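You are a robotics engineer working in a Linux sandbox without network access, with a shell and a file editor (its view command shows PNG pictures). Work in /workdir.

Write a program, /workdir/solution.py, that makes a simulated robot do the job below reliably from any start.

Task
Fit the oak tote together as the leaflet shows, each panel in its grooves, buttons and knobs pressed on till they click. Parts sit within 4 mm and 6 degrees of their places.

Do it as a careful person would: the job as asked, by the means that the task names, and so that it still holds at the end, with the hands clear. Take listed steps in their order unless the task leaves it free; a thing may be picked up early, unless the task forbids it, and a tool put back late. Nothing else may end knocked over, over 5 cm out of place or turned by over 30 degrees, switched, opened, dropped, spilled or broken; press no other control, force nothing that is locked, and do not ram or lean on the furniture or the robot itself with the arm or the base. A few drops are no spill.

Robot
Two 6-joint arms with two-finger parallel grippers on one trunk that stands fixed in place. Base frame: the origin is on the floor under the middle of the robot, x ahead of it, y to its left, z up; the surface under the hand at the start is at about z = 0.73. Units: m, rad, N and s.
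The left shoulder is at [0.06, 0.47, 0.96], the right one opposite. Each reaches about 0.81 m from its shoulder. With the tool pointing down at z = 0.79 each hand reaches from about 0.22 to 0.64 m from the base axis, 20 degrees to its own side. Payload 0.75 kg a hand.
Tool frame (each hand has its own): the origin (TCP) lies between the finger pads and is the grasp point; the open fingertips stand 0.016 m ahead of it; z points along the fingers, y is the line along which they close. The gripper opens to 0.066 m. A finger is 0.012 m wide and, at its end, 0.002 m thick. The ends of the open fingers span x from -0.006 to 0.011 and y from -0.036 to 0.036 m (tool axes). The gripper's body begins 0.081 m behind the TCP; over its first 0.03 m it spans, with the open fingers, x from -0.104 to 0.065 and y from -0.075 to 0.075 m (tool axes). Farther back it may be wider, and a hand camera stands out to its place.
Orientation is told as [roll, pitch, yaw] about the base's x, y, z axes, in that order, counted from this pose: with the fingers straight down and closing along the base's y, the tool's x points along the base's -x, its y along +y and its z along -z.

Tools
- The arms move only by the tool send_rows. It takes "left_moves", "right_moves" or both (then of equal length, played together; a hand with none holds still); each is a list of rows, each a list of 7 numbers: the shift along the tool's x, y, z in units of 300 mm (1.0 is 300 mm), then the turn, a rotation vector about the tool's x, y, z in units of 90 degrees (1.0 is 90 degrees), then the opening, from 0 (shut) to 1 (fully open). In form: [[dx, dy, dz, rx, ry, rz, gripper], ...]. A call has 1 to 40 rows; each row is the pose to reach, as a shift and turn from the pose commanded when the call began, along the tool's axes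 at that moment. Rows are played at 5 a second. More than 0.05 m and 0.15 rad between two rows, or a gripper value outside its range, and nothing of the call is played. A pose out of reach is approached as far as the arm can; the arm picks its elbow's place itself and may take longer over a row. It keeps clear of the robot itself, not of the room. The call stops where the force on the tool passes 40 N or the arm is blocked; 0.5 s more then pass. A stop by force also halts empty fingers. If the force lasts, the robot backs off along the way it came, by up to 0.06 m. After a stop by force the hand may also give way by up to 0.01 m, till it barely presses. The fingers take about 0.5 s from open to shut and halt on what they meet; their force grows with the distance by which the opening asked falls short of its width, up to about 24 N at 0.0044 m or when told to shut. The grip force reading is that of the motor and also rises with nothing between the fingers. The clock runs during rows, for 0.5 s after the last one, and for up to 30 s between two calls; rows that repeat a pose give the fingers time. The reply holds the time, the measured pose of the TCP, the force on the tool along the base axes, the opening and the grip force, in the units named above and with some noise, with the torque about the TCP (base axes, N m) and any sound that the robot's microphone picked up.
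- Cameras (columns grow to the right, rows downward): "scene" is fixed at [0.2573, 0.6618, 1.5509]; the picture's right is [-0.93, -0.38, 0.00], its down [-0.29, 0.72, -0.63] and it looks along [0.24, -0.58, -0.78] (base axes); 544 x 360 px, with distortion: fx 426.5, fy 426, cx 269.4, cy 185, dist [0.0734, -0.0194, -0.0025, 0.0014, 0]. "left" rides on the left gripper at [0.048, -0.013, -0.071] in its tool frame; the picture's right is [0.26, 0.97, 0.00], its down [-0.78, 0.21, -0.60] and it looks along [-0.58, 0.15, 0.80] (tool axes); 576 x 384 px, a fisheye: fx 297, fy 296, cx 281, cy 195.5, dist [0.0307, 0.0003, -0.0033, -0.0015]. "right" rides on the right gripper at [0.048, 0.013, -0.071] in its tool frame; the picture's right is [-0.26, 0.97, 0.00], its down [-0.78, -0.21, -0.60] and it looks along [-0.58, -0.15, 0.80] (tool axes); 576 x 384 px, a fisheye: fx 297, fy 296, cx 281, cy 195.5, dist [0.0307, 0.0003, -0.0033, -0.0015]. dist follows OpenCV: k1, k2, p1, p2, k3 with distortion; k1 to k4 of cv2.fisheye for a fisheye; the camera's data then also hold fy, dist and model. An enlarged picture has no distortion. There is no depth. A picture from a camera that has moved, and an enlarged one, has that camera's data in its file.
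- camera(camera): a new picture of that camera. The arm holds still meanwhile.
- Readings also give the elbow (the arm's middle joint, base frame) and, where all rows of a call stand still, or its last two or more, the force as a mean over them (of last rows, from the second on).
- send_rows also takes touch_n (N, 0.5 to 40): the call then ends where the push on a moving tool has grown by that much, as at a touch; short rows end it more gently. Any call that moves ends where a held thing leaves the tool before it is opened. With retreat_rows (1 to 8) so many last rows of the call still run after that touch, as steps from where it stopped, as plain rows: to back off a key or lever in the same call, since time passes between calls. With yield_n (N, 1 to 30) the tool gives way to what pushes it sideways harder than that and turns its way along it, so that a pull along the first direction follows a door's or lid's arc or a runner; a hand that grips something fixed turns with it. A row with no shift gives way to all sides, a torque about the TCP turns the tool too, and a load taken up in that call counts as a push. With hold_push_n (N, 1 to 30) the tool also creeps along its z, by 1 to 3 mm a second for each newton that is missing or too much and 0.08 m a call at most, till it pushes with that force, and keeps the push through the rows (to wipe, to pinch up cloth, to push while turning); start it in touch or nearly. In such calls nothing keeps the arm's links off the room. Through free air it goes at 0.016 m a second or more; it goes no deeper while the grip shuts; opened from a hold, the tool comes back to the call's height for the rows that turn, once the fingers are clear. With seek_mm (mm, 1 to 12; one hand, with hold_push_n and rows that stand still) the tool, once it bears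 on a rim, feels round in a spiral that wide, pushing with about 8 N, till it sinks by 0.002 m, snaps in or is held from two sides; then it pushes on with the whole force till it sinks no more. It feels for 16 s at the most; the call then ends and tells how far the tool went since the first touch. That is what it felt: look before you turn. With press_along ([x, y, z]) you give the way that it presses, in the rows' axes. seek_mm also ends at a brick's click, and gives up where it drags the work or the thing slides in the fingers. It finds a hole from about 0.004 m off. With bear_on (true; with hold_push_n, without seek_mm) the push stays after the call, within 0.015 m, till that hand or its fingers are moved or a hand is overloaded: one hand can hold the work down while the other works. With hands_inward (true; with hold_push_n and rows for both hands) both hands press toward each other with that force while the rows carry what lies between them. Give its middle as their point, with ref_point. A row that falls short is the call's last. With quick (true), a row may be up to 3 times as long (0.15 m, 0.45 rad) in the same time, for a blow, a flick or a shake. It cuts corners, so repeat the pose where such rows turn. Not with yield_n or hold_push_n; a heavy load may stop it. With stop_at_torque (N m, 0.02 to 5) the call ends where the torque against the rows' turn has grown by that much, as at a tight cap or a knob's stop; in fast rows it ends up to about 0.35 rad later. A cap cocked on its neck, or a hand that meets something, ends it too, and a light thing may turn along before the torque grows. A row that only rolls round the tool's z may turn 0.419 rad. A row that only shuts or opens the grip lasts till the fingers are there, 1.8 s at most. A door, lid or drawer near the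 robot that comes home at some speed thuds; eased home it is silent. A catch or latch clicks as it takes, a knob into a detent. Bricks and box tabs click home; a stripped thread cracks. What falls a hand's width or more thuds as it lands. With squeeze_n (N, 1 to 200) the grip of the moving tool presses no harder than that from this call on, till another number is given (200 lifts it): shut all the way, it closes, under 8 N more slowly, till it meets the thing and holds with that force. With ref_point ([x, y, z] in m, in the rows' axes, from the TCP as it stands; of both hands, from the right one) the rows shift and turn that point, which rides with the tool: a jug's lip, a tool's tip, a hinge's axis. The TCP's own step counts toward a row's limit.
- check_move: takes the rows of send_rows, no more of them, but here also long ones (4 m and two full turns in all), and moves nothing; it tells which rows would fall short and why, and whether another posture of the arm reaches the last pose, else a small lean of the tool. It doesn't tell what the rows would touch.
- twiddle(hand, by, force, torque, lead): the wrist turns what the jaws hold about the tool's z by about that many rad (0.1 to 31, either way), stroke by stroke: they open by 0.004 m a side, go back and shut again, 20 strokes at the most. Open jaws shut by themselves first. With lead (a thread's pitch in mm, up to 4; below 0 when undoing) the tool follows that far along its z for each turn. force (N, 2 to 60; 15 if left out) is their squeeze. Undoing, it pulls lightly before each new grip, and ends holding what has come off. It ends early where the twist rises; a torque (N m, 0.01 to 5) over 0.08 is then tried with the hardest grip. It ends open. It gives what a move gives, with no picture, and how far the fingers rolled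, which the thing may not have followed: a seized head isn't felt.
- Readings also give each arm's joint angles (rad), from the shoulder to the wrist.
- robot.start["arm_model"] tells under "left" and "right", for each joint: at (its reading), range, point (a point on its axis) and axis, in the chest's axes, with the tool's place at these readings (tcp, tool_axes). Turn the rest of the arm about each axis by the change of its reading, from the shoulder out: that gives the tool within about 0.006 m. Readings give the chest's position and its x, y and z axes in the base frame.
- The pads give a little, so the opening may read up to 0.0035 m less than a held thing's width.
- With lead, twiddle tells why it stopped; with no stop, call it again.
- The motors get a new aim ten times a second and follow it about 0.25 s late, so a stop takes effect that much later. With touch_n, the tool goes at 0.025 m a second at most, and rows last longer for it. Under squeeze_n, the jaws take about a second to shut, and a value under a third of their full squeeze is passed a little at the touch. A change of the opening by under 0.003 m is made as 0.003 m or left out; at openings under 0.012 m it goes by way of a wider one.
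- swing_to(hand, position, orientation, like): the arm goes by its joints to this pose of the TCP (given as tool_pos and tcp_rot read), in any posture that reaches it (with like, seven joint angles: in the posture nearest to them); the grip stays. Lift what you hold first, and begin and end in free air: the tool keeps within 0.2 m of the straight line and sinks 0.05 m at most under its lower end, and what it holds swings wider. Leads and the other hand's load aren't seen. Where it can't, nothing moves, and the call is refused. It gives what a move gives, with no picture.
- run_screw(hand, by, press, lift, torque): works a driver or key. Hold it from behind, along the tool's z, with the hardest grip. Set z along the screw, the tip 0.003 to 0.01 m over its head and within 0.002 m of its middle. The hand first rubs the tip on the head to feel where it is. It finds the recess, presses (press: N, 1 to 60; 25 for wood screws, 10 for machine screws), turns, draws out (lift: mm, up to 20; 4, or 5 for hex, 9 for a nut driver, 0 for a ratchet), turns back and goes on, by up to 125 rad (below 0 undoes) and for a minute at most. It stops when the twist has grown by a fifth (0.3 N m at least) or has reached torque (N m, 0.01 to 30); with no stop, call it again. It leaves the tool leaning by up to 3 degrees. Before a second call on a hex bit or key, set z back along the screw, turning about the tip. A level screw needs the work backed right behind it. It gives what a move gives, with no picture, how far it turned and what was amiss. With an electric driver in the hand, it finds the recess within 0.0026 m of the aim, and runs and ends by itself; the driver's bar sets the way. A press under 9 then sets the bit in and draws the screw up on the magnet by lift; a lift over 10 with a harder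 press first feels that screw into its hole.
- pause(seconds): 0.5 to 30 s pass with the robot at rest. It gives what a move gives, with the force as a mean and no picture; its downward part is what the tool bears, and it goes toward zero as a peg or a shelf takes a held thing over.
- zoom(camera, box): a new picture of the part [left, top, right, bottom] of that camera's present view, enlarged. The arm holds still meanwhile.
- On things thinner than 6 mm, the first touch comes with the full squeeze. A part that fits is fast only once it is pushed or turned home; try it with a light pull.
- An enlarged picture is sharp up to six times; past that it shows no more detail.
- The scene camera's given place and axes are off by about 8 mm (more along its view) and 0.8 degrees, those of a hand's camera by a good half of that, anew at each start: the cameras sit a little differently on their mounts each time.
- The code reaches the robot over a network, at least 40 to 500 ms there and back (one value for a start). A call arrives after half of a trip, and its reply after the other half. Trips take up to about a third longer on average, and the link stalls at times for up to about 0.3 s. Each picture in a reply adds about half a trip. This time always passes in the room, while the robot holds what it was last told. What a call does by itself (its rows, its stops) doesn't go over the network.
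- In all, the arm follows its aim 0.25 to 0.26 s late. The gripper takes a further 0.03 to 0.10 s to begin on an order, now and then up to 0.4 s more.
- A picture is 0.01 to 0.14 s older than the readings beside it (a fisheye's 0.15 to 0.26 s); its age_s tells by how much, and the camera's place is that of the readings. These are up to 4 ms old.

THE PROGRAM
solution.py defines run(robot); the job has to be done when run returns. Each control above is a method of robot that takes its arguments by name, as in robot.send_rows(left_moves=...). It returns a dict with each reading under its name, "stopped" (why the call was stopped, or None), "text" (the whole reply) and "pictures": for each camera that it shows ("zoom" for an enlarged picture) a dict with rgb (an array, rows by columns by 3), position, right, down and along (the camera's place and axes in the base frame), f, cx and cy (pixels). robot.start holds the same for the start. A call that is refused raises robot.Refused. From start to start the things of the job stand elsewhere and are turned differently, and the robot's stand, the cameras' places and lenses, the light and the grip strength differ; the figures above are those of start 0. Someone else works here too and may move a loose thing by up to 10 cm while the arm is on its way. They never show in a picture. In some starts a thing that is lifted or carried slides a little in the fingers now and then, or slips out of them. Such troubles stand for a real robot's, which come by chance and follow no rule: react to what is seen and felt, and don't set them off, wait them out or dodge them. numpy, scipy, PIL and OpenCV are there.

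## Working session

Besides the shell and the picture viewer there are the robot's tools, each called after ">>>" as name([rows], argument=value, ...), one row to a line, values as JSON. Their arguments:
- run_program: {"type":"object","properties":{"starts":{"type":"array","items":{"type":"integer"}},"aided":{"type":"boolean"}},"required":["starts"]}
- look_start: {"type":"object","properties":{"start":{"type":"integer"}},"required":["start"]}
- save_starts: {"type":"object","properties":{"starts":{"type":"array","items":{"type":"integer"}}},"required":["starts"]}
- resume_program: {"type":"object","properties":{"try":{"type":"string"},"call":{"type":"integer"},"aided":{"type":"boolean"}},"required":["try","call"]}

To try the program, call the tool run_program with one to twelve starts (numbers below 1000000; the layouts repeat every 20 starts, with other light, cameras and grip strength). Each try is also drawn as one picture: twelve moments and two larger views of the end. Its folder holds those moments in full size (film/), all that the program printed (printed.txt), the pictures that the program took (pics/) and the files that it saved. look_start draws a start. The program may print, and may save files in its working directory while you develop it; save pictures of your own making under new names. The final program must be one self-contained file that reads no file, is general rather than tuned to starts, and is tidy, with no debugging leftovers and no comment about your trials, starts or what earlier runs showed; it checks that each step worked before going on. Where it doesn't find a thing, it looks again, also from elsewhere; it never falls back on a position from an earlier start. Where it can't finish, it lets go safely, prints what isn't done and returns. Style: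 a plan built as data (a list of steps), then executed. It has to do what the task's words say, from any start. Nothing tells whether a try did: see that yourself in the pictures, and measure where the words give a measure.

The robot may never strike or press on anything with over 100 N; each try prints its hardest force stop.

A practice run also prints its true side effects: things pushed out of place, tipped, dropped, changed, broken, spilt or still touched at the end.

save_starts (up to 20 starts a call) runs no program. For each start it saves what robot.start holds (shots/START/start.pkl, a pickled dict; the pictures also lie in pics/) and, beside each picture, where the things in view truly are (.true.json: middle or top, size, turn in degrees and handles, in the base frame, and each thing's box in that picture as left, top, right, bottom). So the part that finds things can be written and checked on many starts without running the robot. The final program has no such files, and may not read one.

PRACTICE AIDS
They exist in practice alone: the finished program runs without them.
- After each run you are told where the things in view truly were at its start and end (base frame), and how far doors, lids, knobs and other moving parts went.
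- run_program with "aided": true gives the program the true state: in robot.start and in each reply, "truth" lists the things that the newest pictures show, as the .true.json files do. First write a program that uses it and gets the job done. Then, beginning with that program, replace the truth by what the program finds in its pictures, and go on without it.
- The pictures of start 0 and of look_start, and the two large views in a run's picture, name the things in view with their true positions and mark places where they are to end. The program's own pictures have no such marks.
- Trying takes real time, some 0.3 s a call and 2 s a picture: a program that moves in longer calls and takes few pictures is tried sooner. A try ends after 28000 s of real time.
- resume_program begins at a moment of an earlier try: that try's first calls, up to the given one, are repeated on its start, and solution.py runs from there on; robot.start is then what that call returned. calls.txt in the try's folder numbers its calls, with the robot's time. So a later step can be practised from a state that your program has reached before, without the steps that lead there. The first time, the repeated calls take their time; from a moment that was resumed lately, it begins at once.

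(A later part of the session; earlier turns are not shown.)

```bash
cd /workdir && export OMP_NUM_THREADS=1 OPENBLAS_NUM_THREADS=1 && (python t_dry.py 1 3 12 > tmp/dry_a.txt 2>&1 &) ; (python t_dry.py 16 19 7 > tmp/dry_b.txt 2>&1 &) ; cat src/j_job.py
```

```text
# --------------------------------------------------------------------------------------
# The plan, in the leaflet's order
# --------------------------------------------------------------------------------------
class Step:
    """One part to fit. `place` is its pose on the base board; each of `mates` names the part that takes it, the
    point of the new part that enters first, and how high above its place the new part then is."""

    def __init__(self, name, kind, place, mates, tolerance, clicks=False):
        self.name, self.kind, self.place, self.mates, self.clicks = name, kind, place, mates, clicks
        self.tolerance = np.array(tolerance) * MM
        self.rise = max(height for _, _, height in mates)


def leaflet_plan():
    rows, sides, half = {"far": 1, "near": -1}, {"left": 1, "right": -1}, PITCH / 2
    tenon = [("base", (0, 0, -TENON_LENGTH), TENON_LENGTH)]
    end, low, middle = half - POST_HALF + GROOVE_DEPTH / 2, -PANEL_HEIGHT / 2, PANEL_HEIGHT / 2
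    corners = [(f"{row} {side}", x * half, y * PITCH) for row, x in rows.items() for side, y in sides.items()]
    plan = [Step(f"{row} tall post", "tall post", upright((x * half, 0, 0), math.pi / 2), tenon, (0.7, 0.7))
            for row, x in rows.items()]
    plan += [Step(f"{corner} post", "corner post", upright((x, y, 0), math.atan2(-y / 2, -x) - math.pi / 4), tenon,
                  (0.7, 0.7)) for corner, x, y in corners]
    plan += [Step(f"{corner} panel", "panel", upright((x, y / 2, middle), math.copysign(math.pi / 2, y)),
                  [(f"{corner.split()[0]} tall post", (-end, 0, low), TALL_BODY),
                   (f"{corner} post", (end, 0, low), CORNER_BODY)], (0.5, 0.3)) for corner, x, y in corners]
    plan += [Step(f"{side} end panel", "panel", upright((0, y * PITCH, middle)),
                  [(f"{row} {side} post", (x * end, 0, low), CORNER_BODY) for row, x in rows.items()], (0.5, 0.3))
             for side, y in sides.items()]
    plan += [Step(f"{corner} button", "button", shift(x, y, CORNER_BODY),
                  [(f"{corner} post", (0, 0, 0), CORNER_TOP - CORNER_BODY)], (0.5, 0.5), True) for corner, x, y in corners]
    plan += [Step("bar", "bar", shift(z=TALL_BODY + BAR_HALF[2]),
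                  [(f"{row} tall post", (x * half, 0, -BAR_HALF[2]), TALL_TOP - TALL_BODY) for row, x in rows.items()],
                  (0.5, 0.5))]
    plan += [Step(f"{row} knob", "knob", shift(x * half, 0, TALL_BODY + 2 * BAR_HALF[2]),
                  [(f"{row} tall post", (0, 0, 0), TALL_TOP - TALL_BODY - 2 * BAR_HALF[2])], (0.5, 0.5), True)
             for row, x in rows.items()]
    return plan


PANEL_HEIGHT, CLEARANCE = 71 * MM, 12 * MM
HANDLE, DRAW = "near tall post", -20 * MM * EX   # by what, and how far at a time, the tote is drawn into reach
PLAN = leaflet_plan()
PLACES = {"base": np.eye(4), **{step.name: step.place for step in PLAN}}


# --------------------------------------------------------------------------------------
# Fitting one held part to the tote
# --------------------------------------------------------------------------------------
class Fitting:
    def __init__(self, job, step, arm, alike, drop):
        self.job, self.room, self.hands, self.step, self.arm = job, job.room, job.hands, step, arm
        self.thing, self.drop, self.watcher, self.looks = arm.held, drop, None, 0
        self.hold = arm.hold = arm.hold @ inv(alike)
        self.thing.T = arm.tool() @ arm.hold
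        self.mates = [job.tote[name] for name, _, _ in step.mates]
        self.leads = np.array([point for _, point, _ in step.mates], float)
        self.heights = np.array([height for _, _, height in step.mates])
        self.openings = [apply(inv(PLACES[name]) @ step.place, point) + UP * height for name, point, height in step.mates]

    def mouths(self):
        return np.array([apply(mate.T, point) for mate, point in zip(self.mates, self.openings)])

    def goal(self):
        """The part's pose when it is home, from where its mates stand."""
        base, mouths = self.job.tote["base"].T, self.mouths()
        R = (base @ self.step.place)[:3, :3]
        if len(mouths) > 1:
            wanted, listed = mouths[1] - mouths[0], R @ (self.leads[1] - self.leads[0])
            R = about(2, math.atan2(wanted[1], wanted[0]) - math.atan2(listed[1], listed[0])) @ R
        return pose(R, np.mean(mouths - np.outer(self.heights, base[:3, 2]) - self.leads @ R.T, 0))

    def tool_at(self, height, goal=None):
        return (self.goal() if goal is None else goal) @ pose(None, np.multiply.outer(height, EZ)) @ inv(self.arm.hold)

    def misses(self):
        """Where the part's leading points are from their mouths, in the part's axes."""
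        return (apply(self.thing.T, self.leads) - self.mouths()) @ self.goal()[:3, :3]

    def reckon(self, pics, pivot):
        """Narrows down where the tote, the mates and the held part are; tells how well each of them showed."""
        arm, thing, tote, base = self.arm, self.thing, list(self.job.tote.values()), self.job.tote["base"]
        tool, posts = arm.tool(pics[0].q), [mate for mate in self.mates if mate is not base]
        slid = 0.7 if self.looks else 2.0
        priors = [(tote, carried(spread((slid, slid, 0.7), (0.15, 0.15, 0.35 * slid)), base.T[:3, 3], pivot)),
                  (pics[1:], spread(1.2, 0.25)),
                  ([thing], carried(spread((1.2, 0.4, 1.2), (0.5, 1.5, 0.5), tool), apply(tool, PINCH), pivot))]
        priors += [([post], carried(spread((0.6, 0.6, 0.15), (0.5, 0.5, 2.5)), post.T[:3, 3], pivot)) for post in posts]
        belief, shown = Belief(pivot, priors), {}
        for things in [[part for part in tote if part not in posts]] + [[one] for one in posts + [thing]]:
            if thing in things:
                self.hands.find_hold(arm, pics, 1 if self.looks else 8)
            shown[things[0]] = max([belief.observe(pic, things, self.room.solids(things)) for pic in pics])
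        arm.hold = inv(tool) @ thing.T
        return shown

    def look(self, which):
        """Measures the part against its mates, with the working hand's camera and the watching one."""
        arm, thing = self.arm, self.thing
        self.hands.check_hold(arm)
        self.job.level_tote()
        mouths, corners = self.mouths(), thing.corners()
        around = (mouths[which, None] + np.array(square(0, 0, 0.03)) @ np.eye(2, 3)).reshape(-1, 3)
        corners[:, 2] = np.minimum(corners[:, 2], mouths[which[0], 2] + 0.05)
        pics = [arm.picture(np.vstack([around, corners]), 0.01)]
        if self.watcher:
            pics.append(self.watcher.picture(np.vstack([around, mouths, thing.corners()]), 0.025))
        shown = self.reckon(pics, mouths[which].mean(0))
        self.looks += 1
        if shown[self.job.tote["base"]] < SEEN:
            raise Lost(self.job.tote["base"], "is not where it was seen")
        if shown[thing] < SEEN or slip(self.hold, arm.hold) > 1.5:
            raise Trouble(f"the {thing.kind} has slipped in the fingers")
        if thing.misturned():
            raise Trouble(f"the grooves of the {thing.kind} face the wrong way")
        for (name, _, _), mate in zip(self.step.mates, self.mates):
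            if self.looks > 2 and name != "base" and shown[mate] < SEEN and not mate.checked:
                mate.checked = True
                self.job.home.remove(name)
                raise Trouble(f"the {name} does not show in its place")

    def enter(self, which):
        """Gets the leading points numbered `which`, which are level with each other, into their mouths."""
        arm, height = self.arm, self.heights[which[0]]
        for attempt in range(8):
            arm.slide(self.tool_at(height + 9 * MM))
            self.look(which)
            goal = self.goal()
            goal = moved(goal, np.mean(self.mouths()[which] - apply(goal @ shift(z=height), self.leads[which]), 0))
            goal = goal @ shift(*0.55 * MM * math.sqrt(max(attempt - 1, 0)) * about(2, 2.4 * attempt)[0])
            T, point = self.tool_at(height, goal), apply(arm.hold, self.leads[which].mean(0))
            if turn_between(T, arm.tool()) > 3 * DEG or norm(self.misses()[which, :2].mean(0)) > 5 * MM:
                continue
            arm.slide(moved(T, UP * HOVER), pace=3 * MM)
            arm.edge_in(T, point, goal[:2, :2].T / self.step.tolerance[:, None], (0.4 if len(which) > 1 else 0.8) * DEG)
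            arm.plunge(T, point, 5 * MM)
            self.look(which)
            if self.misses()[which, 2].max() < -2 * MM:
                return
        raise Trouble(f"the {self.step.name} does not go in")

    def seat(self):
        """Lowers the part to its place, or as far as the hand can follow it."""
        for extra in (0,) if self.drop else (0, 2 * MM, 4 * MM):
            self.arm.slide(self.tool_at(self.drop - extra), pace=6 * MM, learn=0)
            if (self.misses()[:, 2] + self.heights).min() < MM:
                return

    def press(self):
        """Presses the held button or knob on till it clicks or begins to slide in the fingers."""
        arm = self.arm
        arm.bear_down(self.tool_at(0), arm.hold[:3, 3], 16, lambda height: arm.snaps or height < -2 * MM)

    def run(self):
        """Brings the part to its place and lets go of it there."""
        room, arm, step = self.room, self.arm, self.step
        higher = self.tool_at(step.rise + CLEARANCE + np.array([20, 10, 0]) * MM)
        poses = [higher[np.argmax(np.minimum(arm.room(higher), 0.05))], *self.tool_at(np.linspace(step.rise, self.drop, 4))]
        poses.append(backed(poses[-1], STANDOFF))
        room.make_way(arm, poses)
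        room.go(arm, poses[0])
        mouths, arm.snaps = self.mouths(), 0
        across = unit(np.cross(UP, mouths.mean(0) - (arm.tool() @ arm.mount)[:3, 3]))
        if room.watch(arm.partner, np.vstack([mouths + UP * MM, mouths + UP * 8 * MM]), poses, across):
            self.watcher = arm.partner
        try:
            self.look(np.flatnonzero(self.heights == step.rise))
            for height in sorted(set(self.heights), reverse=True):
                self.enter(np.flatnonzero(self.heights == height))
        except Trouble:
            arm.slide(moved(arm.tool(), UP * max(CLEARANCE - self.misses()[:, 2].min(), 0)))
            raise
        self.press() if step.clicks else self.seat()
        self.hands.let_go(arm)


# --------------------------------------------------------------------------------------
# The whole job
# --------------------------------------------------------------------------------------
class Pick:
    """What picking one part up with one arm costs for each listed grasp, and how the fingers then close."""

    def __init__(self, thing, arm, costs, closings):
        self.thing, self.arm, self.costs, self.closings = thing, arm, costs, closings


class Job:
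    def __init__(self, robot):
        self.room = Room(robot)
        self.hands, self.tote, self.home = Hands(self.room), {}, set()
        self.planner, self.floor, self.fetched, self.astray = self.hands.planner, None, None, None
        self.near, self.troubles, self.drawn, self.in_doubt = self.room.arms, 0, 0, None
        self.moves, self.failures, self.presses = Counter(), Counter(), Counter()

    def look_over(self):
        """Calibrates the arms and finds everything on the table."""
        calibration, pics = calibrate(self.room)
        base = self.tote["base"] = calibration.landmarks[0]
        survey(self.room, calibration, pics + look_round(self.room, base))
        self.floor = base.T[2, 3]
        look_for_missing(self.room)

    def level_tote(self):
        """Stands the fitted parts upright on the level board again, each where it was last seen on it."""
        seen = self.tote["base"].T
        base = upright((*seen[:2, 3], self.floor), yaw_of(seen))
        for name, part in self.tote.items():
            T = inv(seen) @ part.T
            part.T = base @ upright((*T[:2, 3], PLACES[name][2, 3]), yaw_of(T))

    def move_tote(self, motion):
        for part in self.tote.values():
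            part.T = motion @ part.T

    def find_tote(self):
        """Finds the base board anew, wherever near its last place it has got to."""
        base = self.tote["base"].T
        found = search_about(self.room, base[:3, 3], 0.27).board("base", self.floor, BASE_HALF).T
        self.move_tote(min(found @ turns(2), key=lambda T: turn_between(T, base)) @ inv(base))

    def draw_nearer(self):
        """Draws the tote a little toward the robot by a post, which is then checked anew."""
        self.drawn += 1
        self.hands.drag(self.tote[HANDLE], DRAW)
        self.move_tote(shift(*DRAW))
        self.home.remove(HANDLE)
        self.find_tote()

    def whim(self, costs):
        """The costs, shaken the more the more has gone wrong, so that a move which failed is not made for ever."""
        return costs + self.troubles * np.random.default_rng(self.troubles).random(np.shape(costs))

    def obstacles_after(self, kind, thing):
        """What will stand about a loose thing once all parts of a kind, and all parts before them, are fitted."""
        steps = PLAN[:max(k for k, step in enumerate(PLAN) if step.kind == kind) + 1]
        fitted = [one for one in self.room.things if any(one.kind == step.kind for step in steps)]
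        tote = sum((SHAPES[step.kind].bulk.at(self.tote["base"].T @ step.place) for step in steps), Boxes())
        return self.room.obstacles(without=fitted + [thing]) + tote

    def hemmed_in(self, step):
        """A loose part that the growing tote will make hard to pick up, and that will not be easier to fetch later."""
        for thing in self.room.things:
            if thing.kind in KIT and thing.kind not in HOLDERS and not thing.placed and thing.judged != step.kind:
                later = self.planner.easiest_pick(thing, self.obstacles_after(thing.kind, thing))
                if later > 4:
                    now = self.planner.easiest_pick(thing, self.room.obstacles(without=[thing]))
                    if now < min(later - 1.5, NEVER - 2, self.planner.easiest_pick(thing, self.obstacles_after(step.kind, thing)) + 0.5):
                        return thing
                thing.judged = step.kind
        return None

    def for_later(self, thing):
        """The values of grasps and the obstacles by which to choose where a part is to wait for its turn."""
        values = dict.fromkeys(self.room.arms, np.minimum(HANDLING[thing.kind].costs, PASSING))
        return values, self.room.obstacles(without=[thing]) + self.obstacles_after(thing.kind, thing)

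    def by_resting(self, picks, values, obstacles, best):
        """The best of `best` and those picks after which the part is set down, as (cost, pick, grasp number)."""
        options = [(costs[g], pick, g) for pick in picks for costs in [self.whim(pick.costs)]
                   for g in np.flatnonzero(costs < NEVER)]
        tried = []
        for cost, pick, g in sorted(options, key=first):
            how, G = HANDLING[pick.thing.kind], HANDLING[pick.thing.kind].G[g]
            sort = (pick, round(3 * math.acos(np.clip(G[2, 2], -1, 1))))
            if len(tried) < 6 and sort not in tried and any(how.restings(G)):
                tried.append(sort)
                total, released, _ = self.planner.resting_place(pick.arm, pick.thing, G, values, obstacles(pick.thing), best[0] - cost - 0.5)
                if released is not None:
                    best = (cost + total, pick, g)
        return best

    def start_on(self, pick, g):
        """Picks a part up, or first looks at it closely."""
        thing = pick.thing
        if thing.checked or in_holder(thing) and not self.troubles:
            self.hands.pick(pick.arm, thing, HANDLING[thing.kind].G[g], pick.closings[g])
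        else:
            self.hands.sight(pick.arm, thing)

    def picks(self, things):
        return [Pick(thing, arm, *self.planner.picks(arm, thing, self.room.obstacles(without=[thing]), 1.2 - 2 * self.troubles))
                for thing in things for arm in self.room.arms]

    def fetch(self, step, thing):
        """Picks up a part that is to wait for its turn elsewhere."""
        values, obstacles = self.for_later(thing)
        _, pick, g = self.by_resting(self.picks([thing]), values, lambda _: obstacles, (NEVER, None, None))
        if pick is None:
            thing.judged = step.kind
        else:
            self.fetched = thing
            self.start_on(pick, g)

    def put_by(self, arm):
        """Sets the held part down where it can be picked up when its turn comes."""
        _, released, resting = self.planner.resting_place(arm, arm.held, inv(arm.hold), *self.for_later(arm.held))
        if released is None:
            raise Trouble(f"no room to set the {arm.held.kind} down")
        self.hands.set_down(arm, released, resting)
        self.fetched = None

    def pick_up(self, step, direct):
        """Picks up the loose part that is easiest to bring to the step's place."""
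        room = self.room
        picks = self.picks(thing for thing in room.all(step.kind) if not thing.placed)
        if not picks:
            look_for_missing(room)
            raise Trouble(f"no {step.kind} was to be seen")
        for pick in picks:
            pick.costs[:] += 2 * (not pick.thing.checked)
        least = min(costs.min() for costs in direct.values()) + min(pick.costs.min() for pick in picks)
        for handovers in range(3):
            values = self.planner.values(step.kind, direct, handovers)
            totals = self.whim(np.array([pick.costs + values[pick.arm] for pick in picks]))
            if totals.min() < least + (handovers + 1) * PASSING:
                break
        k, g = np.unravel_index(totals.argmin(), totals.shape)
        cost, pick, g = self.by_resting(picks, values, lambda thing: room.obstacles(without=[thing]), (min(totals.min(), NEVER), picks[k], g))
        if cost >= NEVER:
            raise Trouble(f"no grasp brings a {step.kind} to its place")
        self.start_on(pick, g)

    def carry_on(self, step, arm, goal, direct):
        """Fits the held part, or passes it on or sets it down if that leads there more easily."""
        planner, how, thing, G = self.planner, HANDLING[step.kind], arm.held, inv(arm.hold)
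        self.hands.check_hold(arm)
        fitting = self.whim(planner.fits(arm, thing, G[None], goal, step.rise + CLEARANCE)[..., 0] + how.cost(G) + how.risk(G))
        easiest = min(fitting.min() - 2, NEVER - 2)
        if easiest > PASSING + min(costs.min() for costs in direct.values()):
            values = planner.values(step.kind, direct, 1)
            passing = self.whim(how.passes_from(G) + values[arm.partner])
            cost, released, resting = planner.resting_place(arm, thing, G, values, self.room.obstacles(without=[thing]), easiest)
            for k in np.argsort(passing)[:20]:
                place = planner.meeting(arm, thing, G, how.G[k]) if passing[k] < cost else None
                if place is not None:
                    return self.hands.hand_over(arm, how.G[k], place)
            if released is not None:
                return self.hands.set_down(arm, released, resting)
        if fitting.min() >= NEVER:
            raise Trouble(f"no grasp brings the {step.kind} to its place")
        drop, way = np.unravel_index(fitting.argmin(), fitting.shape)
        Fitting(self, step, arm, how.alike[way], how.drops[drop]).run()
        self.tote[step.name], thing.placed, thing.clicked = thing, True, arm.snaps > 0
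        self.near = [arm, arm.partner]

    def measure(self, step):
        """Looks at a fitted part; gives its pose, counted from where it belongs, or None if it does not show."""
        room, thing, base = self.room, self.tote[step.name], self.tote["base"]
        self.level_tote()
        rest, pics = [part for part in self.tote.values() if part is not thing], []
        for arm in (arm for arm in self.near if not arm.held):
            eye = arm.tool() @ arm.mount
            sight = thing.middle() - eye[:3, 3]
            if norm(sight) < 0.45 and unit(sight) @ eye[:3, 2] > 0.6:
                pics.append(arm.picture(thing.corners(), 0.05))
        while len(pics) < 2:
            arm = min(room.idle(), key=lambda arm: norm(thing.middle() - arm.chain.shoulder))
            pics.append(look_at(room, arm, thing.middle(), 0.22, 70 * len(pics) - 35, 50, 0.04 + thing.size() / 2))
        pics = [pic for pic in pics if pic]
        for pic in pics:
            found = Fit([pic], [part.solid() for part in rest], room.solids(rest), thing.middle(), spread(1.5, 0.3))
            pic.T = inv(found.motion) @ pic.T
        place = base.T @ step.place
        poses = [moved(thing.T, UP * height) for height in np.arange(0, min(step.rise, CORNER_BODY) + 3 * MM, 7 * MM)]
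        score, T = best_fit(pics, [one.solid() for one in room.standing([thing])], step.kind, poses, spread((1, 1, 2.5), 1), 60)
        self.near = []
        if score < SEEN:
            return None
        thing.T = T
        self.hands.read_grooves(thing, pics)
        return inv(place) @ T

    def make_sure(self, step):
        """Checks that a fitted part is home, and presses on it if it is not."""
        thing, pressed = self.tote[step.name], self.presses[step.name]
        slack = 2 if thing.clicked else 1

        def engaged(off):
            return (off is not None and norm(off[:2, 3]) < 4 * MM * slack and off[2, 2] > math.cos(8 * DEG * slack)
                    and off[2, 3] < min(step.rise, CORNER_BODY) - MM and not thing.misturned())

        released, off = thing.T, self.measure(step)
        if not engaged(off):
            thing.T = released
            off = self.measure(step)
        if off is None:
            raise Lost(thing, "is not in its place")
        height = off[2, 3]
        if engaged(off) and height < 1.8 * MM * slack and (thing.clicked or not step.clicks or pressed > 1):
            return self.home.add(step.name)
        if not engaged(off) or pressed > 2:
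            self.strike_out(thing)
            raise Trouble(f"the {step.name} does not sit right")
        self.presses[step.name] += 1
        if step.clicks:
            for arm in self.room.arms:
                arm.snaps = 0
            arm = self.hands.push(thing, 30, lambda arm, above: arm.snaps or above < -height - 4 * MM)
            thing.clicked = thing.clicked or arm.snaps > 0
        else:
            arm = self.hands.push(thing, 8 + height / MM / 2, lambda arm, above: above < 0.5 * MM - height)
        self.near = [arm, arm.partner]

    def advance(self, step):
        """Makes the next move of a step."""
        self.renumber()
        if step.name in self.tote:
            return self.make_sure(step)
        holder = self.room.holder()
        if holder and (holder.held is self.fetched or holder.held.kind != step.kind):
            return self.put_by(holder)
        urgent = None if holder else self.hemmed_in(step)
        if urgent:
            return self.fetch(step, urgent)
        goal, self.fetched = self.tote["base"].T @ step.place, None
        direct = self.planner.direct(Thing(step.kind, goal), goal, step.rise + CLEARANCE)
        ease = min(costs.min() for costs in direct.values())
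        if ease > (16 if self.troubles < 2 else 10) and HANDLE in self.home and self.drawn < 2:
            return self.draw_nearer()
        self.carry_on(step, holder, goal, direct) if holder else self.pick_up(step, direct)

    def renumber(self):
        """Turns the loose posts, as they are taken to be, to where their grooves were seen."""
        for thing in (thing for thing in self.room.things if not thing.placed):
            turn = turns(4)[thing.misturned()]
            thing.move_to(thing.T @ turn)
            for arm in (arm for arm in self.room.arms if arm.held is thing):
                arm.hold = arm.hold @ turn

    def strike_out(self, thing):
        """Counts a part as a loose one again."""
        thing.placed = thing.checked = False
        for name in [name for name, part in self.tote.items() if part is thing]:
            del self.tote[name], self.presses[name]
            self.home.discard(name)

    def find_again(self, lost):
        """Forgets where a part was taken to be, and searches for it."""
        self.strike_out(lost)
        self.room.things.remove(lost)
        search_about(self.room, lost.middle(), 0.19).find_missing()
        look_for_missing(self.room)
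        for thing in self.room.things:
            thing.checked = thing.checked or norm(thing.middle() - lost.middle()) < 3 * MM

    def do(self, step):
        """Makes one move of a step, and copes with what goes wrong in it."""
        self.troubles = self.failures[step.name]
        self.moves[step.name] += 1
        if self.troubles > 7 or self.moves[step.name] > 40:
            raise Trouble(f"the {step.name} failed too often")
        try:
            if self.in_doubt:
                arm, self.in_doubt = self.in_doubt, None
                self.hands.inspect(arm, in_doubt=True)
            if self.astray:
                thing, self.astray = self.astray, None
                self.find_tote() if thing.kind == "base" else self.find_again(thing)
            self.advance(step)
        except Trouble as trouble:
            print(f"{step.name}: {trouble}")
            self.failures[step.name] += 1
            self.in_doubt = self.room.holder() if self.failures[step.name] < 5 else None
            if isinstance(trouble, Lost) and not any(arm.held is trouble.thing for arm in self.room.arms):
                self.astray = trouble.thing

    def pending(self):
        return [step for step in PLAN if step.name not in self.home]

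    def finish(self):
        """Sets down whatever a hand still holds, and takes both hands clear."""
        for arm in self.room.arms:
            try:
                if arm.held:
                    self.put_by(arm)
                self.room.park(arm)
            except Trouble as trouble:
                print(f"The {arm.name} hand stays where it is: {trouble}")


def run(robot):
    job = Job(robot)
    try:
        job.look_over()
        while job.pending():
            job.do(job.pending()[0])
        print("The tote is fitted together.")
    except (Trouble, robot.Refused) as trouble:
        print(f"Stopped: {trouble}. Not done:", ", ".join(step.name for step in job.pending()))
    job.finish()
```

```bash
cd /workdir && cat src/i_hands.py src/h_plan.py
```

```text
# --------------------------------------------------------------------------------------
# Looking closely, picking up, handing over and letting go
# --------------------------------------------------------------------------------------
class Lost(Trouble):
    """A part is not where it was taken to be."""

    def __init__(self, thing, why):
        super().__init__(f"the {thing.kind} {why}")
        self.thing = thing


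GONE, SEEN = 0.17, 0.26   # shares of a thing's edges in the pictures: under one it is not there, over the other it is
STAYED = [np.eye(4)]


def slip(before, after):
    """How much two holds on a part differ: from 1 on, what was planned for one may not do for the other."""
    return max(norm(apply(after @ inv(before), PINCH) - PINCH) / (4 * MM), turn_between(before, after) / (6 * DEG))


class Hands:
    def __init__(self, room):
        self.room, self.planner = room, Planner(room)

    def locate(self, thing, pics, cov, starts=STAYED, pivot=None, guesses=100):
        """Fits a thing to the pictures, without changing where it is taken to be."""
        pivot = thing.middle() if pivot is None else pivot
        return fit_from(starts, pics, [thing.solid()], self.room.solids([thing]), pivot, cov, guesses)

    def read_grooves(self, thing, pics):
        for pic in pics if thing.kind in GROOVES else ():
            thing.signs += groove_signs(pic, thing, self.room.solids([thing]))

    def check_hold(self, arm):
        thing = arm.held
        if arm.gap < 0.6 * HANDLING[thing.kind].width(inv(arm.hold)) - MM:
            arm.held = None
            raise Lost(thing, "is not between the fingers")

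    def find_hold(self, arm, pics, ways):
        """Finds how the held part sits between the pads; it may have swung round, or slid in one of so many ways.
        Tells whether it showed."""
        thing, tool = arm.held, arm.tool(next((pic.q for pic in pics if pic.arm is arm), None))
        thing.T, pinch, normal = tool @ arm.hold, apply(tool, PINCH), tool[:3, 1]
        down, pads = unit(normal * normal[2] - UP), Boxes.between([pinch, pinch])

        def slides(count, lengths):
            return [rot(normal * k * 2 * math.pi / count) @ down * length * MM for k in range(count) for length in lengths]

        def search(start, shifts, swings, slid=3.5, swung=5):
            starts = np.array([twist(np.r_[d, normal * swing * DEG], pinch) for d in shifts for swing in swings]) @ start
            gaps = thing.shape.bulk.at(starts @ thing.T).gap(pads)
            cov = spread((slid, 0.4, slid), (0.6, swung, 0.6), tool)
            return self.locate(thing, pics, cov, starts[gaps <= max(7 * MM, gaps.min())], pinch, 80)

        def search_near(start, ways):
            return max(search(start, [np.zeros(3)], (0, -11, 11)), search(start, slides(ways, (7, 14, 21, 28)), [0]), key=worth)

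        still = search(np.eye(4), [np.zeros(3)], [0], 1.5, 2)
        found = clearer(still, search_near(np.eye(4), ways)) if ways else still
        if ways and (found is not still or found.score < 0.4):
            swung = search(np.eye(4), [np.zeros(3), 12 * MM * down], range(-90, 91, 9))
            found = max(found, search_near(found.motion, 8), search_near(swung.motion, 8), key=worth)
            found = clearer(still, search(found.motion, [np.zeros(3)], [0], 1.5, 2))
        if found.score > SEEN:
            thing.T = found.motion @ thing.T
            arm.hold = inv(tool) @ thing.T
            self.read_grooves(thing, pics)
        return found.score > SEEN

    def inspect(self, arm, in_doubt=False):
        """Looks at the held part, and from the side as well if it seems to have slipped; tells whether it still sits
        much as it did."""
        self.check_hold(arm)
        before, thing, T = arm.hold, arm.held, arm.tool()
        pic = arm.picture(thing.corners(), 0.025)
        if not self.find_hold(arm, [pic], 8) or slip(before, arm.hold) > 1 or in_doubt:
            if self.room.watch(arm.partner, thing.corners(), [T, backed(T, STANDOFF), moved(T, -UP * 0.03)], T[:3, 1]):
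                seen, arm.hold = arm.hold, before
                if self.find_hold(arm, [arm.partner.picture(thing.corners(), 0.035)], 8):
                    seen = arm.hold
                arm.hold = seen
                self.find_hold(arm, [pic], 0)
        return slip(before, arm.hold) < 1

    def sight(self, arm, thing):
        """Makes sure that a loose part and its neighbours are still there, and finds closely how it lies."""
        room, close = self.room, 0.025 + thing.size() / 2
        pics = [look_at(room, arm, thing.middle(), 0.3, 0, 20, 0.2)]
        for other in room.standing() if pics[0] else ():
            solids = room.solids([other])
            if other.kind in KIT and not other.placed and showing(pics[0], other, solids) > 0.7:
                if best_fit(pics, solids, other.kind, [other.T], spread(1.5, 1))[0] < GONE:
                    raise Lost(other, "is no longer where it was seen")
        pics += [look_at(room, arm, thing.middle(), 0.19, swing, 28, close) for swing in (-40, 40)]
        pics, solids = [pic for pic in pics if pic], room.solids([thing])
        if thing.kind in TINTS:
            poses = [thing.T] + [T for T in cap_poses(room, thing.kind, thing.middle()) if T[:3, 2] @ thing.T[:3, 2] > 0.8]
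        else:
            poses = thing.T @ (turns(12) if thing.kind in TWINS and thing.T[2, 2] < 0.95 else TWINS.get(thing.kind, turns(1)))
        score, T = best_fit(pics, solids, thing.kind, poses, spread(2, 2 if thing.T[2, 2] > 0.99 else 5), 80)
        if pics and score < SEEN:
            raise Lost(thing, "is not where it was seen")
        thing.move_to(T)
        thing.checked = True
        self.read_grooves(thing, pics)

    def take(self, arm, thing, G, doubt, closing=PLAIN):
        """Goes to a part, looks at it closely and shuts the fingers on it; gives its pose in the hand."""
        how, T = HANDLING[thing.kind], closing.tool(thing.T @ G)
        if thing is not arm.partner.held:
            self.room.make_way(arm, [T, backed(T, STANDOFF)])
        self.room.set_opening(arm, how.opening(G, closing))
        self.room.go(arm, backed(T, STANDOFF))
        pics = [arm.picture(thing.corners(), 0.018)]
        found = self.locate(thing, pics, doubt, guesses=150)
        if found.score < 0.4:
            nudges = [twist(v * np.repeat((7 * MM, 6 * DEG), 3), thing.middle()) for v in np.r_[np.eye(6), -np.eye(6)]]
            found = self.locate(thing, pics, doubt, STAYED + nudges, guesses=150)
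        if found.score < 0.3:
            raise Lost(thing, "is not where it was seen")
        thing.T = found.motion @ thing.T
        T = closing.tool(thing.T @ G)
        astray = lambda: norm(apply(arm.tool(), PINCH) - apply(T, PINCH))
        stopped = arm.slide(backed(T, 0.03), backed(T, 0.014), learn=0.7) or arm.slide(T, learn=0.7)
        for _ in range(2):
            stopped = stopped or 1.5 * MM < astray() < 6 * MM and arm.slide(T, learn=0.7)
        hold = closing.skew @ inv(arm.tool()) @ thing.T
        hold[1, 3] = inv(G)[1, 3]
        if stopped or astray() > 4 * MM or arm.grip(0, 5) or abs(arm.gap - how.width(G)) > 4 * MM:
            arm.grip(how.opening(G, closing), 3)
            arm.trim = np.zeros(6)
            arm.slide(backed(arm.tool(), STANDOFF))
            raise Trouble(f"the {arm.name} hand did not get hold of the {thing.kind}")
        return hold

    def pick(self, arm, thing, G, closing):
        thing.checked = False
        arm.hold = self.take(arm, thing, G, spread((2, 2, 1.2), (1.2, 1.2, 2.5)), closing)
        arm.held = thing
        arm.slide(moved(arm.tool(arm.want), UP * self.room.way_up(thing, HANDLING[thing.kind].lift)))
        self.inspect(arm)

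    def let_go(self, arm):
        """Opens the fingers and draws the hand back."""
        opening, arm.held = HANDLING[arm.held.kind].opening(inv(arm.hold)), None
        arm.want, arm.drive = arm.q, np.zeros(6)
        arm.grip(arm.gap + 5 * MM, 3)
        arm.grip(opening, 1)
        arm.slide(backed(arm.tool(), STANDOFF))

    def set_down(self, arm, released, resting):
        """Lowers the held part to the pose `released` and lets go of it there."""
        thing = arm.held
        self.room.make_way(arm, [released @ inv(arm.hold)])
        self.room.go(arm, moved(released, UP * 0.025) @ inv(arm.hold))
        if not self.inspect(arm):
            return
        T = released @ inv(arm.hold)
        arm.slide(moved(T, UP * 6 * MM), learn=0.8)
        for lower in (0, MM, 2.5 * MM):
            arm.slide(moved(T, -UP * lower), pace=3 * MM, learn=0)
            if thing.T[2, 3] < released[2, 3] + 0.4 * MM:
                break
        thing.T = moved(resting, (thing.T - released)[:3, 3] * (1, 1, 0))
        self.let_go(arm)

    def hand_over(self, giver, G, place):
        """Brings the held part to `place`, where the other hand takes it by grasp G."""
        taker, thing = giver.partner, giver.held
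        T = place @ inv(giver.hold)
        self.room.make_way(giver, [T])
        self.room.go(giver, T)
        if self.inspect(giver):
            hold = self.take(taker, thing, G, spread(2.5, 2))
            self.let_go(giver)
            taker.held, taker.hold = thing, hold
            self.inspect(taker)

    def drag(self, thing, way):
        """Takes a standing part low down and draws it along, without lifting it."""
        room, how, before = self.room, HANDLING[thing.kind], thing.T
        tools, obstacles = thing.T @ how.G, room.obstacles(without=[thing])
        costs = {arm: how.costs + 40 * tools[:, 2, 3] + sum(self.planner.access(arm, T, how.width(how.G), obstacles, 0)
                                                            for T in (tools, moved(tools, way))) for arm in room.idle()}
        arm = min(costs, key=lambda arm: costs[arm].min())
        if costs[arm].min() >= NEVER:
            raise Trouble(f"no hand can draw the {thing.kind} along")
        arm.hold, arm.held = self.take(arm, thing, how.G[costs[arm].argmin()], spread(1.5, 1)), thing
        arm.slide(moved(arm.tool(arm.want), way), pace=2 * MM)
        self.let_go(arm)
        thing.T = before

    def push(self, thing, most, done):
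        """Presses on the top of a part with shut fingers; see Arm.bear_down."""
        room, options = self.room, []
        top = lambda: apply(thing.T, UP * thing.shape.extent[:, 2].max())
        turned = np.array([grasp((0, 0, 0), heading, tilt) for heading in range(0, 360, 15) for tilt in (5, 20, 35, 50, 62)])
        tools = pose(turned, top() - turned[:, :3, :3] @ TIP)
        for arm in room.idle():
            q = arm.posture(np.array([tools, moved(tools, UP * 0.03), backed(moved(tools, UP * 0.01), STANDOFF)]))
            spare, gap = arm.chain.room(q).min(0), arm.boxes(q, 0, False).gap(room.obstacles(without=[thing]), 0.012).min(0)
            costs = 3 * (1 + turned[:, 2, 2]) + 2 * np.maximum(1 - spare / 0.3, 0) ** 2 + 0.1 * np.abs(q[0] - arm.q).sum(1)
            costs[(spare < -0.05) | (gap < MM) | (arm.boxes(q[2], FULL_GAP).gap(room.obstacles()) < 5 * MM)] = NEVER
            options.append((costs.min(), arm, tools[costs.argmin()]))
        cost, arm, T = min(options, key=first)
        if cost >= NEVER:
            raise Trouble(f"no hand can press on the {thing.kind}")
        room.make_way(arm, [T, backed(T, STANDOFF)])
        room.set_opening(arm, FULL_GAP)
        room.go(arm, backed(moved(T, UP * 0.01), STANDOFF))
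        thing.T = self.locate(thing, [arm.picture(thing.corners(), 0.018)], spread((1.5, 1.5, 0.8), 0.7)).motion @ thing.T
        T = pose(T, top() - T[:3, :3] @ TIP)
        room.set_opening(arm, 0)
        room.go(arm, backed(moved(T, UP * 0.01), STANDOFF))
        arm.slide(moved(T, UP * 0.01), learn=0.8)
        arm.slide(moved(T, UP * HOVER), pace=3 * MM)
        arm.edge_in(T, TIP, np.eye(2) / MM, 2 * DEG)
        arm.bear_down(T, TIP, most, lambda height: done(arm, height))
        arm.slide(moved(T, UP * 0.01), backed(moved(T, UP * 0.01), STANDOFF))
        room.set_opening(arm, FULL_GAP)
        return arm


# --------------------------------------------------------------------------------------
# Choosing grasps: which hand picks a part up, whether it is passed on, and which hand fits it
# --------------------------------------------------------------------------------------
PINCH = np.array([3, 0, 7]) * MM   # the middle of the pads' touch, in the tool's frame
TIP = np.array([6, 0, 16]) * MM     # where the shut fingers touch what they press on
STANDOFF = 45 * MM
PASSING, RESTING = 4.0, 6.0        # the costs of one handover and of setting a part down to take it anew
TILTS = (-45, -30, -15, 0, 15, 25, 35, 45, 55, 65, 78, 90, 102, 115, 128, 140)


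def grasp(point, heading, tilt, roll=0):
    R = about(0, roll * DEG) @ about(2, heading * DEG) @ about(1, -tilt * DEG) @ TOOL_DOWN
    return pose(R, np.array(point) * MM - R @ PINCH)


def in_holder(thing):
    return thing.kind in HOLDERS and thing.T[2, 2] > 0.99


def backed(T, distance):
    return T @ shift(z=-distance)


class Closing:
    """A way of shutting the fingers on a part: askew, so that it turns to the pads; higher up; or with less play."""

    def __init__(self, roll=0, yaw=0, higher=0, slack=9.5):
        self.skew = twist(np.r_[0, 0, 0, roll * DEG, 0, yaw * DEG], PINCH)
        self.higher, self.slack = higher * MM, slack * MM
        self.askew = bool(roll or yaw)
        self.cost = abs(roll) / 5 + abs(yaw) / 8 + higher / 7 + (9.5 - slack) / 5

    def tool(self, T):
        return moved(T, UP * self.higher) @ self.skew


PLAIN, RAISED = Closing(), Closing(higher=3.5)
CLOSINGS = sorted((Closing(roll, yaw, higher, slack) for roll in (0, -12, 12) for higher in (0, 3.5)
                   for yaw, slack in ((0, 9.5), (0, 5.5), (-18, 9.5), (18, 9.5))), key=lambda closing: closing.cost)


class Handling:
    """The grasps of one kind of part, as tool poses in its frame, with what each costs when fitting the part.

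    `lift` is the way up after a pick, `alike` holds the turns that leave the part as it is, `rests` the sides that
    may be uppermost when it is set down, each with a cost, `leans` the angles by which it may then still have to tip,
    and `drops` the heights above its place from which it may be left to slide home."""

    def __init__(self, kind, grasps, lift, alike, rests=(), leans=(0,), drops=(0,)):
        self.bulk, self.extent = SHAPES[kind].bulk, SHAPES[kind].extent
        self.lift, self.alike, self.rests, self.leans, self.drops = lift * MM, alike, rests, leans, np.array(drops) * MM
        G, costs = (np.array(x) for x in zip(*grasps))
        fits = BODY.bulk.at(G).gap(self.bulk) > 6 * MM
        self.G, self.costs, self.rows = G[fits], costs[fits], {}

    def width(self, G):
        return np.ptp(G[..., :3, 1] @ self.extent.T, axis=-1)

    def opening(self, G, closing=PLAIN):
        return self.width(G) + 2 * closing.slack

    def cost(self, G):
        """The cost of the listed grasp that is most like G."""
        return self.costs[np.argmin(np.linalg.norm(self.G[:, :3, 3] - G[:3, 3], axis=1) + 0.05 * turn_between(self.G, G))]

    def risk(self, G):
        """A cost for holding the part near an end, where a little slip would lose it."""
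        lo, hi = self.extent.min(0), self.extent.max(0)
        return 2 * np.sum(((G[..., :3, :3] @ PINCH + G[..., :3, 3] - (lo + hi) / 2) / np.maximum((hi - lo) / 2, 0.015)) ** 2, -1)

    def restings(self, G):
        """The ways to set the part down from grasp G: their cost, its pose when let go and its pose at rest."""
        for up, cost in self.rests:
            if abs(up @ G[:3, 1]) < 0.125 and up @ G[:3, 2] < -0.3:
                R = axes_from(up, G[:3, 1]).T
                for lean in self.leans:
                    yield cost + abs(lean) / 15, self.grounded(about(1, lean * DEG) @ R), self.grounded(R)

    def grounded(self, R):
        """The pose in which the part, so turned, touches the level plane at the origin with its middle above it."""
        points = self.extent @ R.T
        return pose(R, -np.r_[(points.min(0) + points.max(0))[:2] / 2, points[:, 2].min()])

    def passes_from(self, G):
        """The cost of handing the part over between grasp G and each listed grasp."""
        gaps, some = np.zeros(len(self.G)), np.flatnonzero(self.G[:, :3, 2] @ G[:3, 2] < 0.5)
        others, open_hand = self.G[some], hand_boxes(self.opening(G))
        coming = hand_boxes(self.opening(others)).at(np.array([others, backed(others, 0.02)]))
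        leaving = open_hand.at(G) + open_hand.at(backed(G, 0.02))
        gaps[some] = np.minimum(coming.gap(hand_boxes(self.width(G)).at(G), 0.012).min(0),
                                hand_boxes(self.width(others)).at(others).gap(leaving, 0.012))
        return np.where(gaps > 2.5 * MM, PASSING + 4 * (1 - gaps / 0.012) ** 2, NEVER)

    def passed(self, values):
        """For each listed grasp, the least cost by way of a handover to a hand whose grasps have these values."""
        best = np.full(len(values), NEVER)
        order = np.argsort(values)[:(values < NEVER).sum()]
        for k in np.r_[order[:25], order[25::1 + len(order) // 35]]:
            if k not in self.rows:
                self.rows[k] = self.passes_from(self.G[k])
            best = np.minimum(best, self.rows[k] + values[k])
        return best


def post_grasps(heights):
    return [(grasp((0, 0, h), a, t), h / 60 + (abs(t - 25) / 40) ** 2 + (t < 0))
            for a in (0, 90, 180, 270) for t in TILTS for h in heights]


def panel_grasps():
    """Grasps all over the panel, and some at its upper corners for the farthest reach."""
    ways = list(itertools.product((-40, -28, -14, 0, 14, 28, 40), (-15, 0, 16, 25), (0, 180),
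                                  (-45, -30, -15, 0, 8, 15, 25, 35, 45, 55, 65, 75, 82, 90, 115, 140)))
    ways += [(x, z, 90 + 90 * np.sign(x), t) for x in (-46, -40, 40, 46) for z in (22, 29) for t in (60, 67, 71, 75, 79)]
    return [(grasp((x, 0, z), a, t), abs(x) / 60 + min(abs(t - 15) / 40, 1.3) ** 2 + (t < 0)) for x, z, a, t in ways]


def bar_grasps():
    return [(grasp((x, 0, 0), a, t, roll), abs(x) / 40 + (abs(t - 15) / 40) ** 2 + (t < 0) + roll % 180 / 45)
            for a in (0, 180) for t in TILTS[:-4] for x in (-58, -25, 0, 25, 58) for roll in (0, 90, 180, 270)]


def cap_grasps(height, middle):
    """Grasps from above to fit it by, and others by which to turn it over."""
    return ([(grasp((0, 0, height), a, t), (abs(t - 15) / 35) ** 2)
             for a in range(0, 360, 15) for t in (-20, 0, 10, 20, 30, 40, 50)]
            + [(grasp((0, 0, middle), a, t), NEVER)
               for a in range(0, 360, 15) for t in (-150, -120, -90, -60, 65, 78, 90, 102, 115, 130, 145, 160, 180)])


FLANKS = [(side, 0) for side in (EX, -EX, EY, -EY)]
CAP_RESTS = [(EZ, 0)] + [(T[:3, 0], 4) for T in turns(24)]
HANDLING = {
    "tall post": Handling("tall post", post_grasps((30, 65, 95, 122)), 30, turns(2), FLANKS),
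    "corner post": Handling("corner post", post_grasps((14, 35, 55)), 30, turns(1), FLANKS + [(EZ, 1)]),
    "panel": Handling("panel", panel_grasps(), 45, turns(2), [(EZ, 40), (-EZ, 40), (EX, 60), (-EX, 60)], drops=(0, 12, 24, 34, 44, 52, 59)),
    "bar": Handling("bar", bar_grasps(), 25, np.concatenate([turns(2), turns(2) @ pose(about(0, math.pi))]),
                    [(side, 0) for side in (EY, -EY, EZ, -EZ)]),
    "button": Handling("button", cap_grasps(12.5, 8), 25, turns(24), CAP_RESTS, (0, -22, 22)),
    "knob": Handling("knob", cap_grasps(15, 11), 25, turns(24), CAP_RESTS, (0, -22, 22)),
}
MEETING_TURNS = pose(Rotation.random(900, random_state=0).as_matrix())
MEETING_POINTS = [(x, y, z) for x in (0.3, 0.38) for y in (-0.1, 0, 0.1) for z in (0.92, 0.99, 1.06)]


class Planner:
    def __init__(self, room):
        self.room = room

    def access(self, arm, tools, widths, obstacles, rise, slack=PLAIN.slack, margin=1.5 * MM, spare=-0.08):
        """Cost of working with the tool at each of these poses: coming in open, and going up by `rise` shut."""
        costs, q = np.full(len(tools), NEVER), arm.posture(tools)
        some = np.flatnonzero((arm.chain.room(q) > spare) & (tools[:, 2, 2] < 0.3))
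        tools = tools[some]
        q = arm.posture(np.array([tools, backed(tools, STANDOFF / 2), backed(tools, STANDOFF)]
                                 + [moved(tools, UP * rise * share) for share in (0.33, 0.67, 1)]))
        room = arm.chain.room(q).min(0)
        ok = (room > spare) & (np.ptp(q, axis=0).max(-1) < 0.9 + 3 * rise)
        if ok.any():
            shut = np.broadcast_to(widths, costs.shape)[some[ok]]
            gap = arm.boxes(q[:, ok], shut + np.repeat([[2 * slack], [0]], 3, 0), False).gap(obstacles, 0.012).min(0)
            cramped = (1 - gap / 0.012) ** 2 + 2 * np.maximum(1 - gap / (4 * MM), 0)
            stretched = 2 * np.maximum(1 - room[ok] / 0.3, 0) ** 2 + 30 * np.maximum(0.05 - room[ok], 0)
            costs[some[ok]] = np.where(gap > margin, cramped + stretched, NEVER)
        return costs

    def picks(self, arm, thing, obstacles, enough=1.2):
        """For each listed grasp, the cost of picking the part up and the best closing; `enough` ends the search."""
        how = HANDLING[thing.kind]
        costs, widths, tools, rise = [], how.width(how.G), thing.T @ how.G, self.room.way_up(thing, how.lift)
        for closing in itertools.takewhile(lambda closing: not (closing.askew and in_holder(thing)), CLOSINGS):
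            if costs and np.min(costs) < closing.cost + enough:
                break
            costs.append(closing.cost + self.access(arm, closing.tool(tools), widths, obstacles, rise, closing.slack, -MM))
        return np.min(costs, 0), [CLOSINGS[k] for k in np.argmin(costs, 0)]

    def easiest_pick(self, thing, obstacles):
        nearer = min(self.room.arms, key=lambda arm: norm(thing.middle() - arm.chain.shoulder))
        cost = self.picks(nearer, thing, obstacles, 2)[0].min()
        return cost if cost < 3 else min(cost, self.picks(nearer.partner, thing, obstacles, 2)[0].min())

    def fits(self, arm, thing, G, goal, rise):
        """The cost of fitting the part at the goal, by height of letting go, way in which it is alike, and grasp."""
        how, obstacles = HANDLING[thing.kind], self.room.obstacles(without=[thing])
        tools, widths = ((goal @ how.alike)[:, None] @ G).reshape(-1, 4, 4), np.tile(how.width(G), len(how.alike))
        costs = [self.access(arm, moved(tools, UP * drop), widths, obstacles, rise - drop) + (drop > 0) + drop / 0.02
                 for drop in how.drops]
        return np.reshape(costs, (len(costs), len(how.alike), len(G)))

    def direct(self, thing, goal, rise):
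        """For each arm and listed grasp, the cost of fitting the part."""
        how, costs = HANDLING[thing.kind], {}
        some = np.flatnonzero(how.costs < NEVER)
        for arm in self.room.arms:
            costs[arm] = how.costs + how.risk(how.G)
            costs[arm][some] += self.fits(arm, thing, how.G[some], goal, rise).min((0, 1))
        return costs

    def values(self, kind, direct, handovers):
        """For each arm and listed grasp, the least cost of fitting the part with up to so many handovers."""
        how, values = HANDLING[kind], direct
        for _ in range(handovers):
            values = {arm: np.minimum(direct[arm], how.risk(how.G) + how.passed(values[arm.partner])) for arm in direct}
        return values

    def resting_place(self, giver, thing, G, values, obstacles, beat=NEVER):
        """The best way, if one costs less than `beat`, to set the part down from grasp G where a hand can take it by a
        grasp of good value: the cost, the part's pose when let go and its pose at rest."""
        how, room, best = HANDLING[thing.kind], self.room, (beat, None, None)
        restings, least = list(how.restings(G)), RESTING + min(costs.min() for costs in values.values())
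        if not restings or least >= beat:
            return best
        spots, options = room.free_spots(thing, obstacles), []
        for extra, released, resting in restings:
            for top, place, crowded in spots:
                T = shift(*place) @ turns(16)
                costs = extra + crowded + self.access(giver, T @ released @ G, how.width(G), obstacles, how.lift)
                costs[~room.bears(top, thing, T @ resting)] = NEVER
                options += [(costs[k], T[k] @ released, T[k] @ resting) for k in np.argsort(costs)[:1 + 2 * (resting[2, 2] < 0.9 or len(how.alike) < 9)]]
        for cost, released, resting in sorted(options, key=first)[:30]:
            for arm in room.arms if cost + least < best[0] else ():
                good = values[arm] < best[0]
                tools, widths = RAISED.tool(resting @ how.G[good]), how.width(how.G[good])
                taking = self.access(arm, tools, widths, obstacles, how.lift) + values[arm][good]
                best = min(best, (RESTING + cost + taking.min(initial=NEVER), released, resting), key=first)
        return best

    def meeting(self, giver, thing, given, taken):
        """The part's pose in the air at which the other hand can take it over, or None."""
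        taker, how = giver.partner, HANDLING[thing.kind]
        middle = (given[:3, 3] + taken[:3, 3]) / 2
        T = np.concatenate([pose(MEETING_TURNS, p - MEETING_TURNS[:, :3, :3] @ middle) for p in MEETING_POINTS])
        cost, postures = 5 * T[:, 2, 3], []
        for arm, G in ((giver, given), (taker, taken)):
            q = arm.posture(np.array([T @ G, backed(T @ G, STANDOFF)]))
            room = arm.chain.room(q).min(0)
            cost += np.where((room > 0.12) & (np.abs(q[1] - q[0]).max(1) < 0.6), 0, NEVER)
            cost += 0.15 * (q[0, :, 3] ** 2 + q[0, :, 5] ** 2) + 3 * np.maximum(0.5 - room, 0)
            postures.append(q)
        order = np.argsort(cost)[:min(150, (cost < NEVER).sum())]
        if not len(order):
            return None
        obstacles = self.room.obstacles(without=[thing])
        boxes = [arm.boxes(q[:, order], how.opening(given), False) for arm, q in zip((giver, taker), postures)]
        gap = np.minimum(boxes[0].gap(obstacles).min(0), boxes[1].gap(obstacles).min(0))
        free = order[np.minimum(gap, how.bulk.at(T[order]).gap(obstacles)) > 0.028]
        return T[free[0]] if len(free) else None
```

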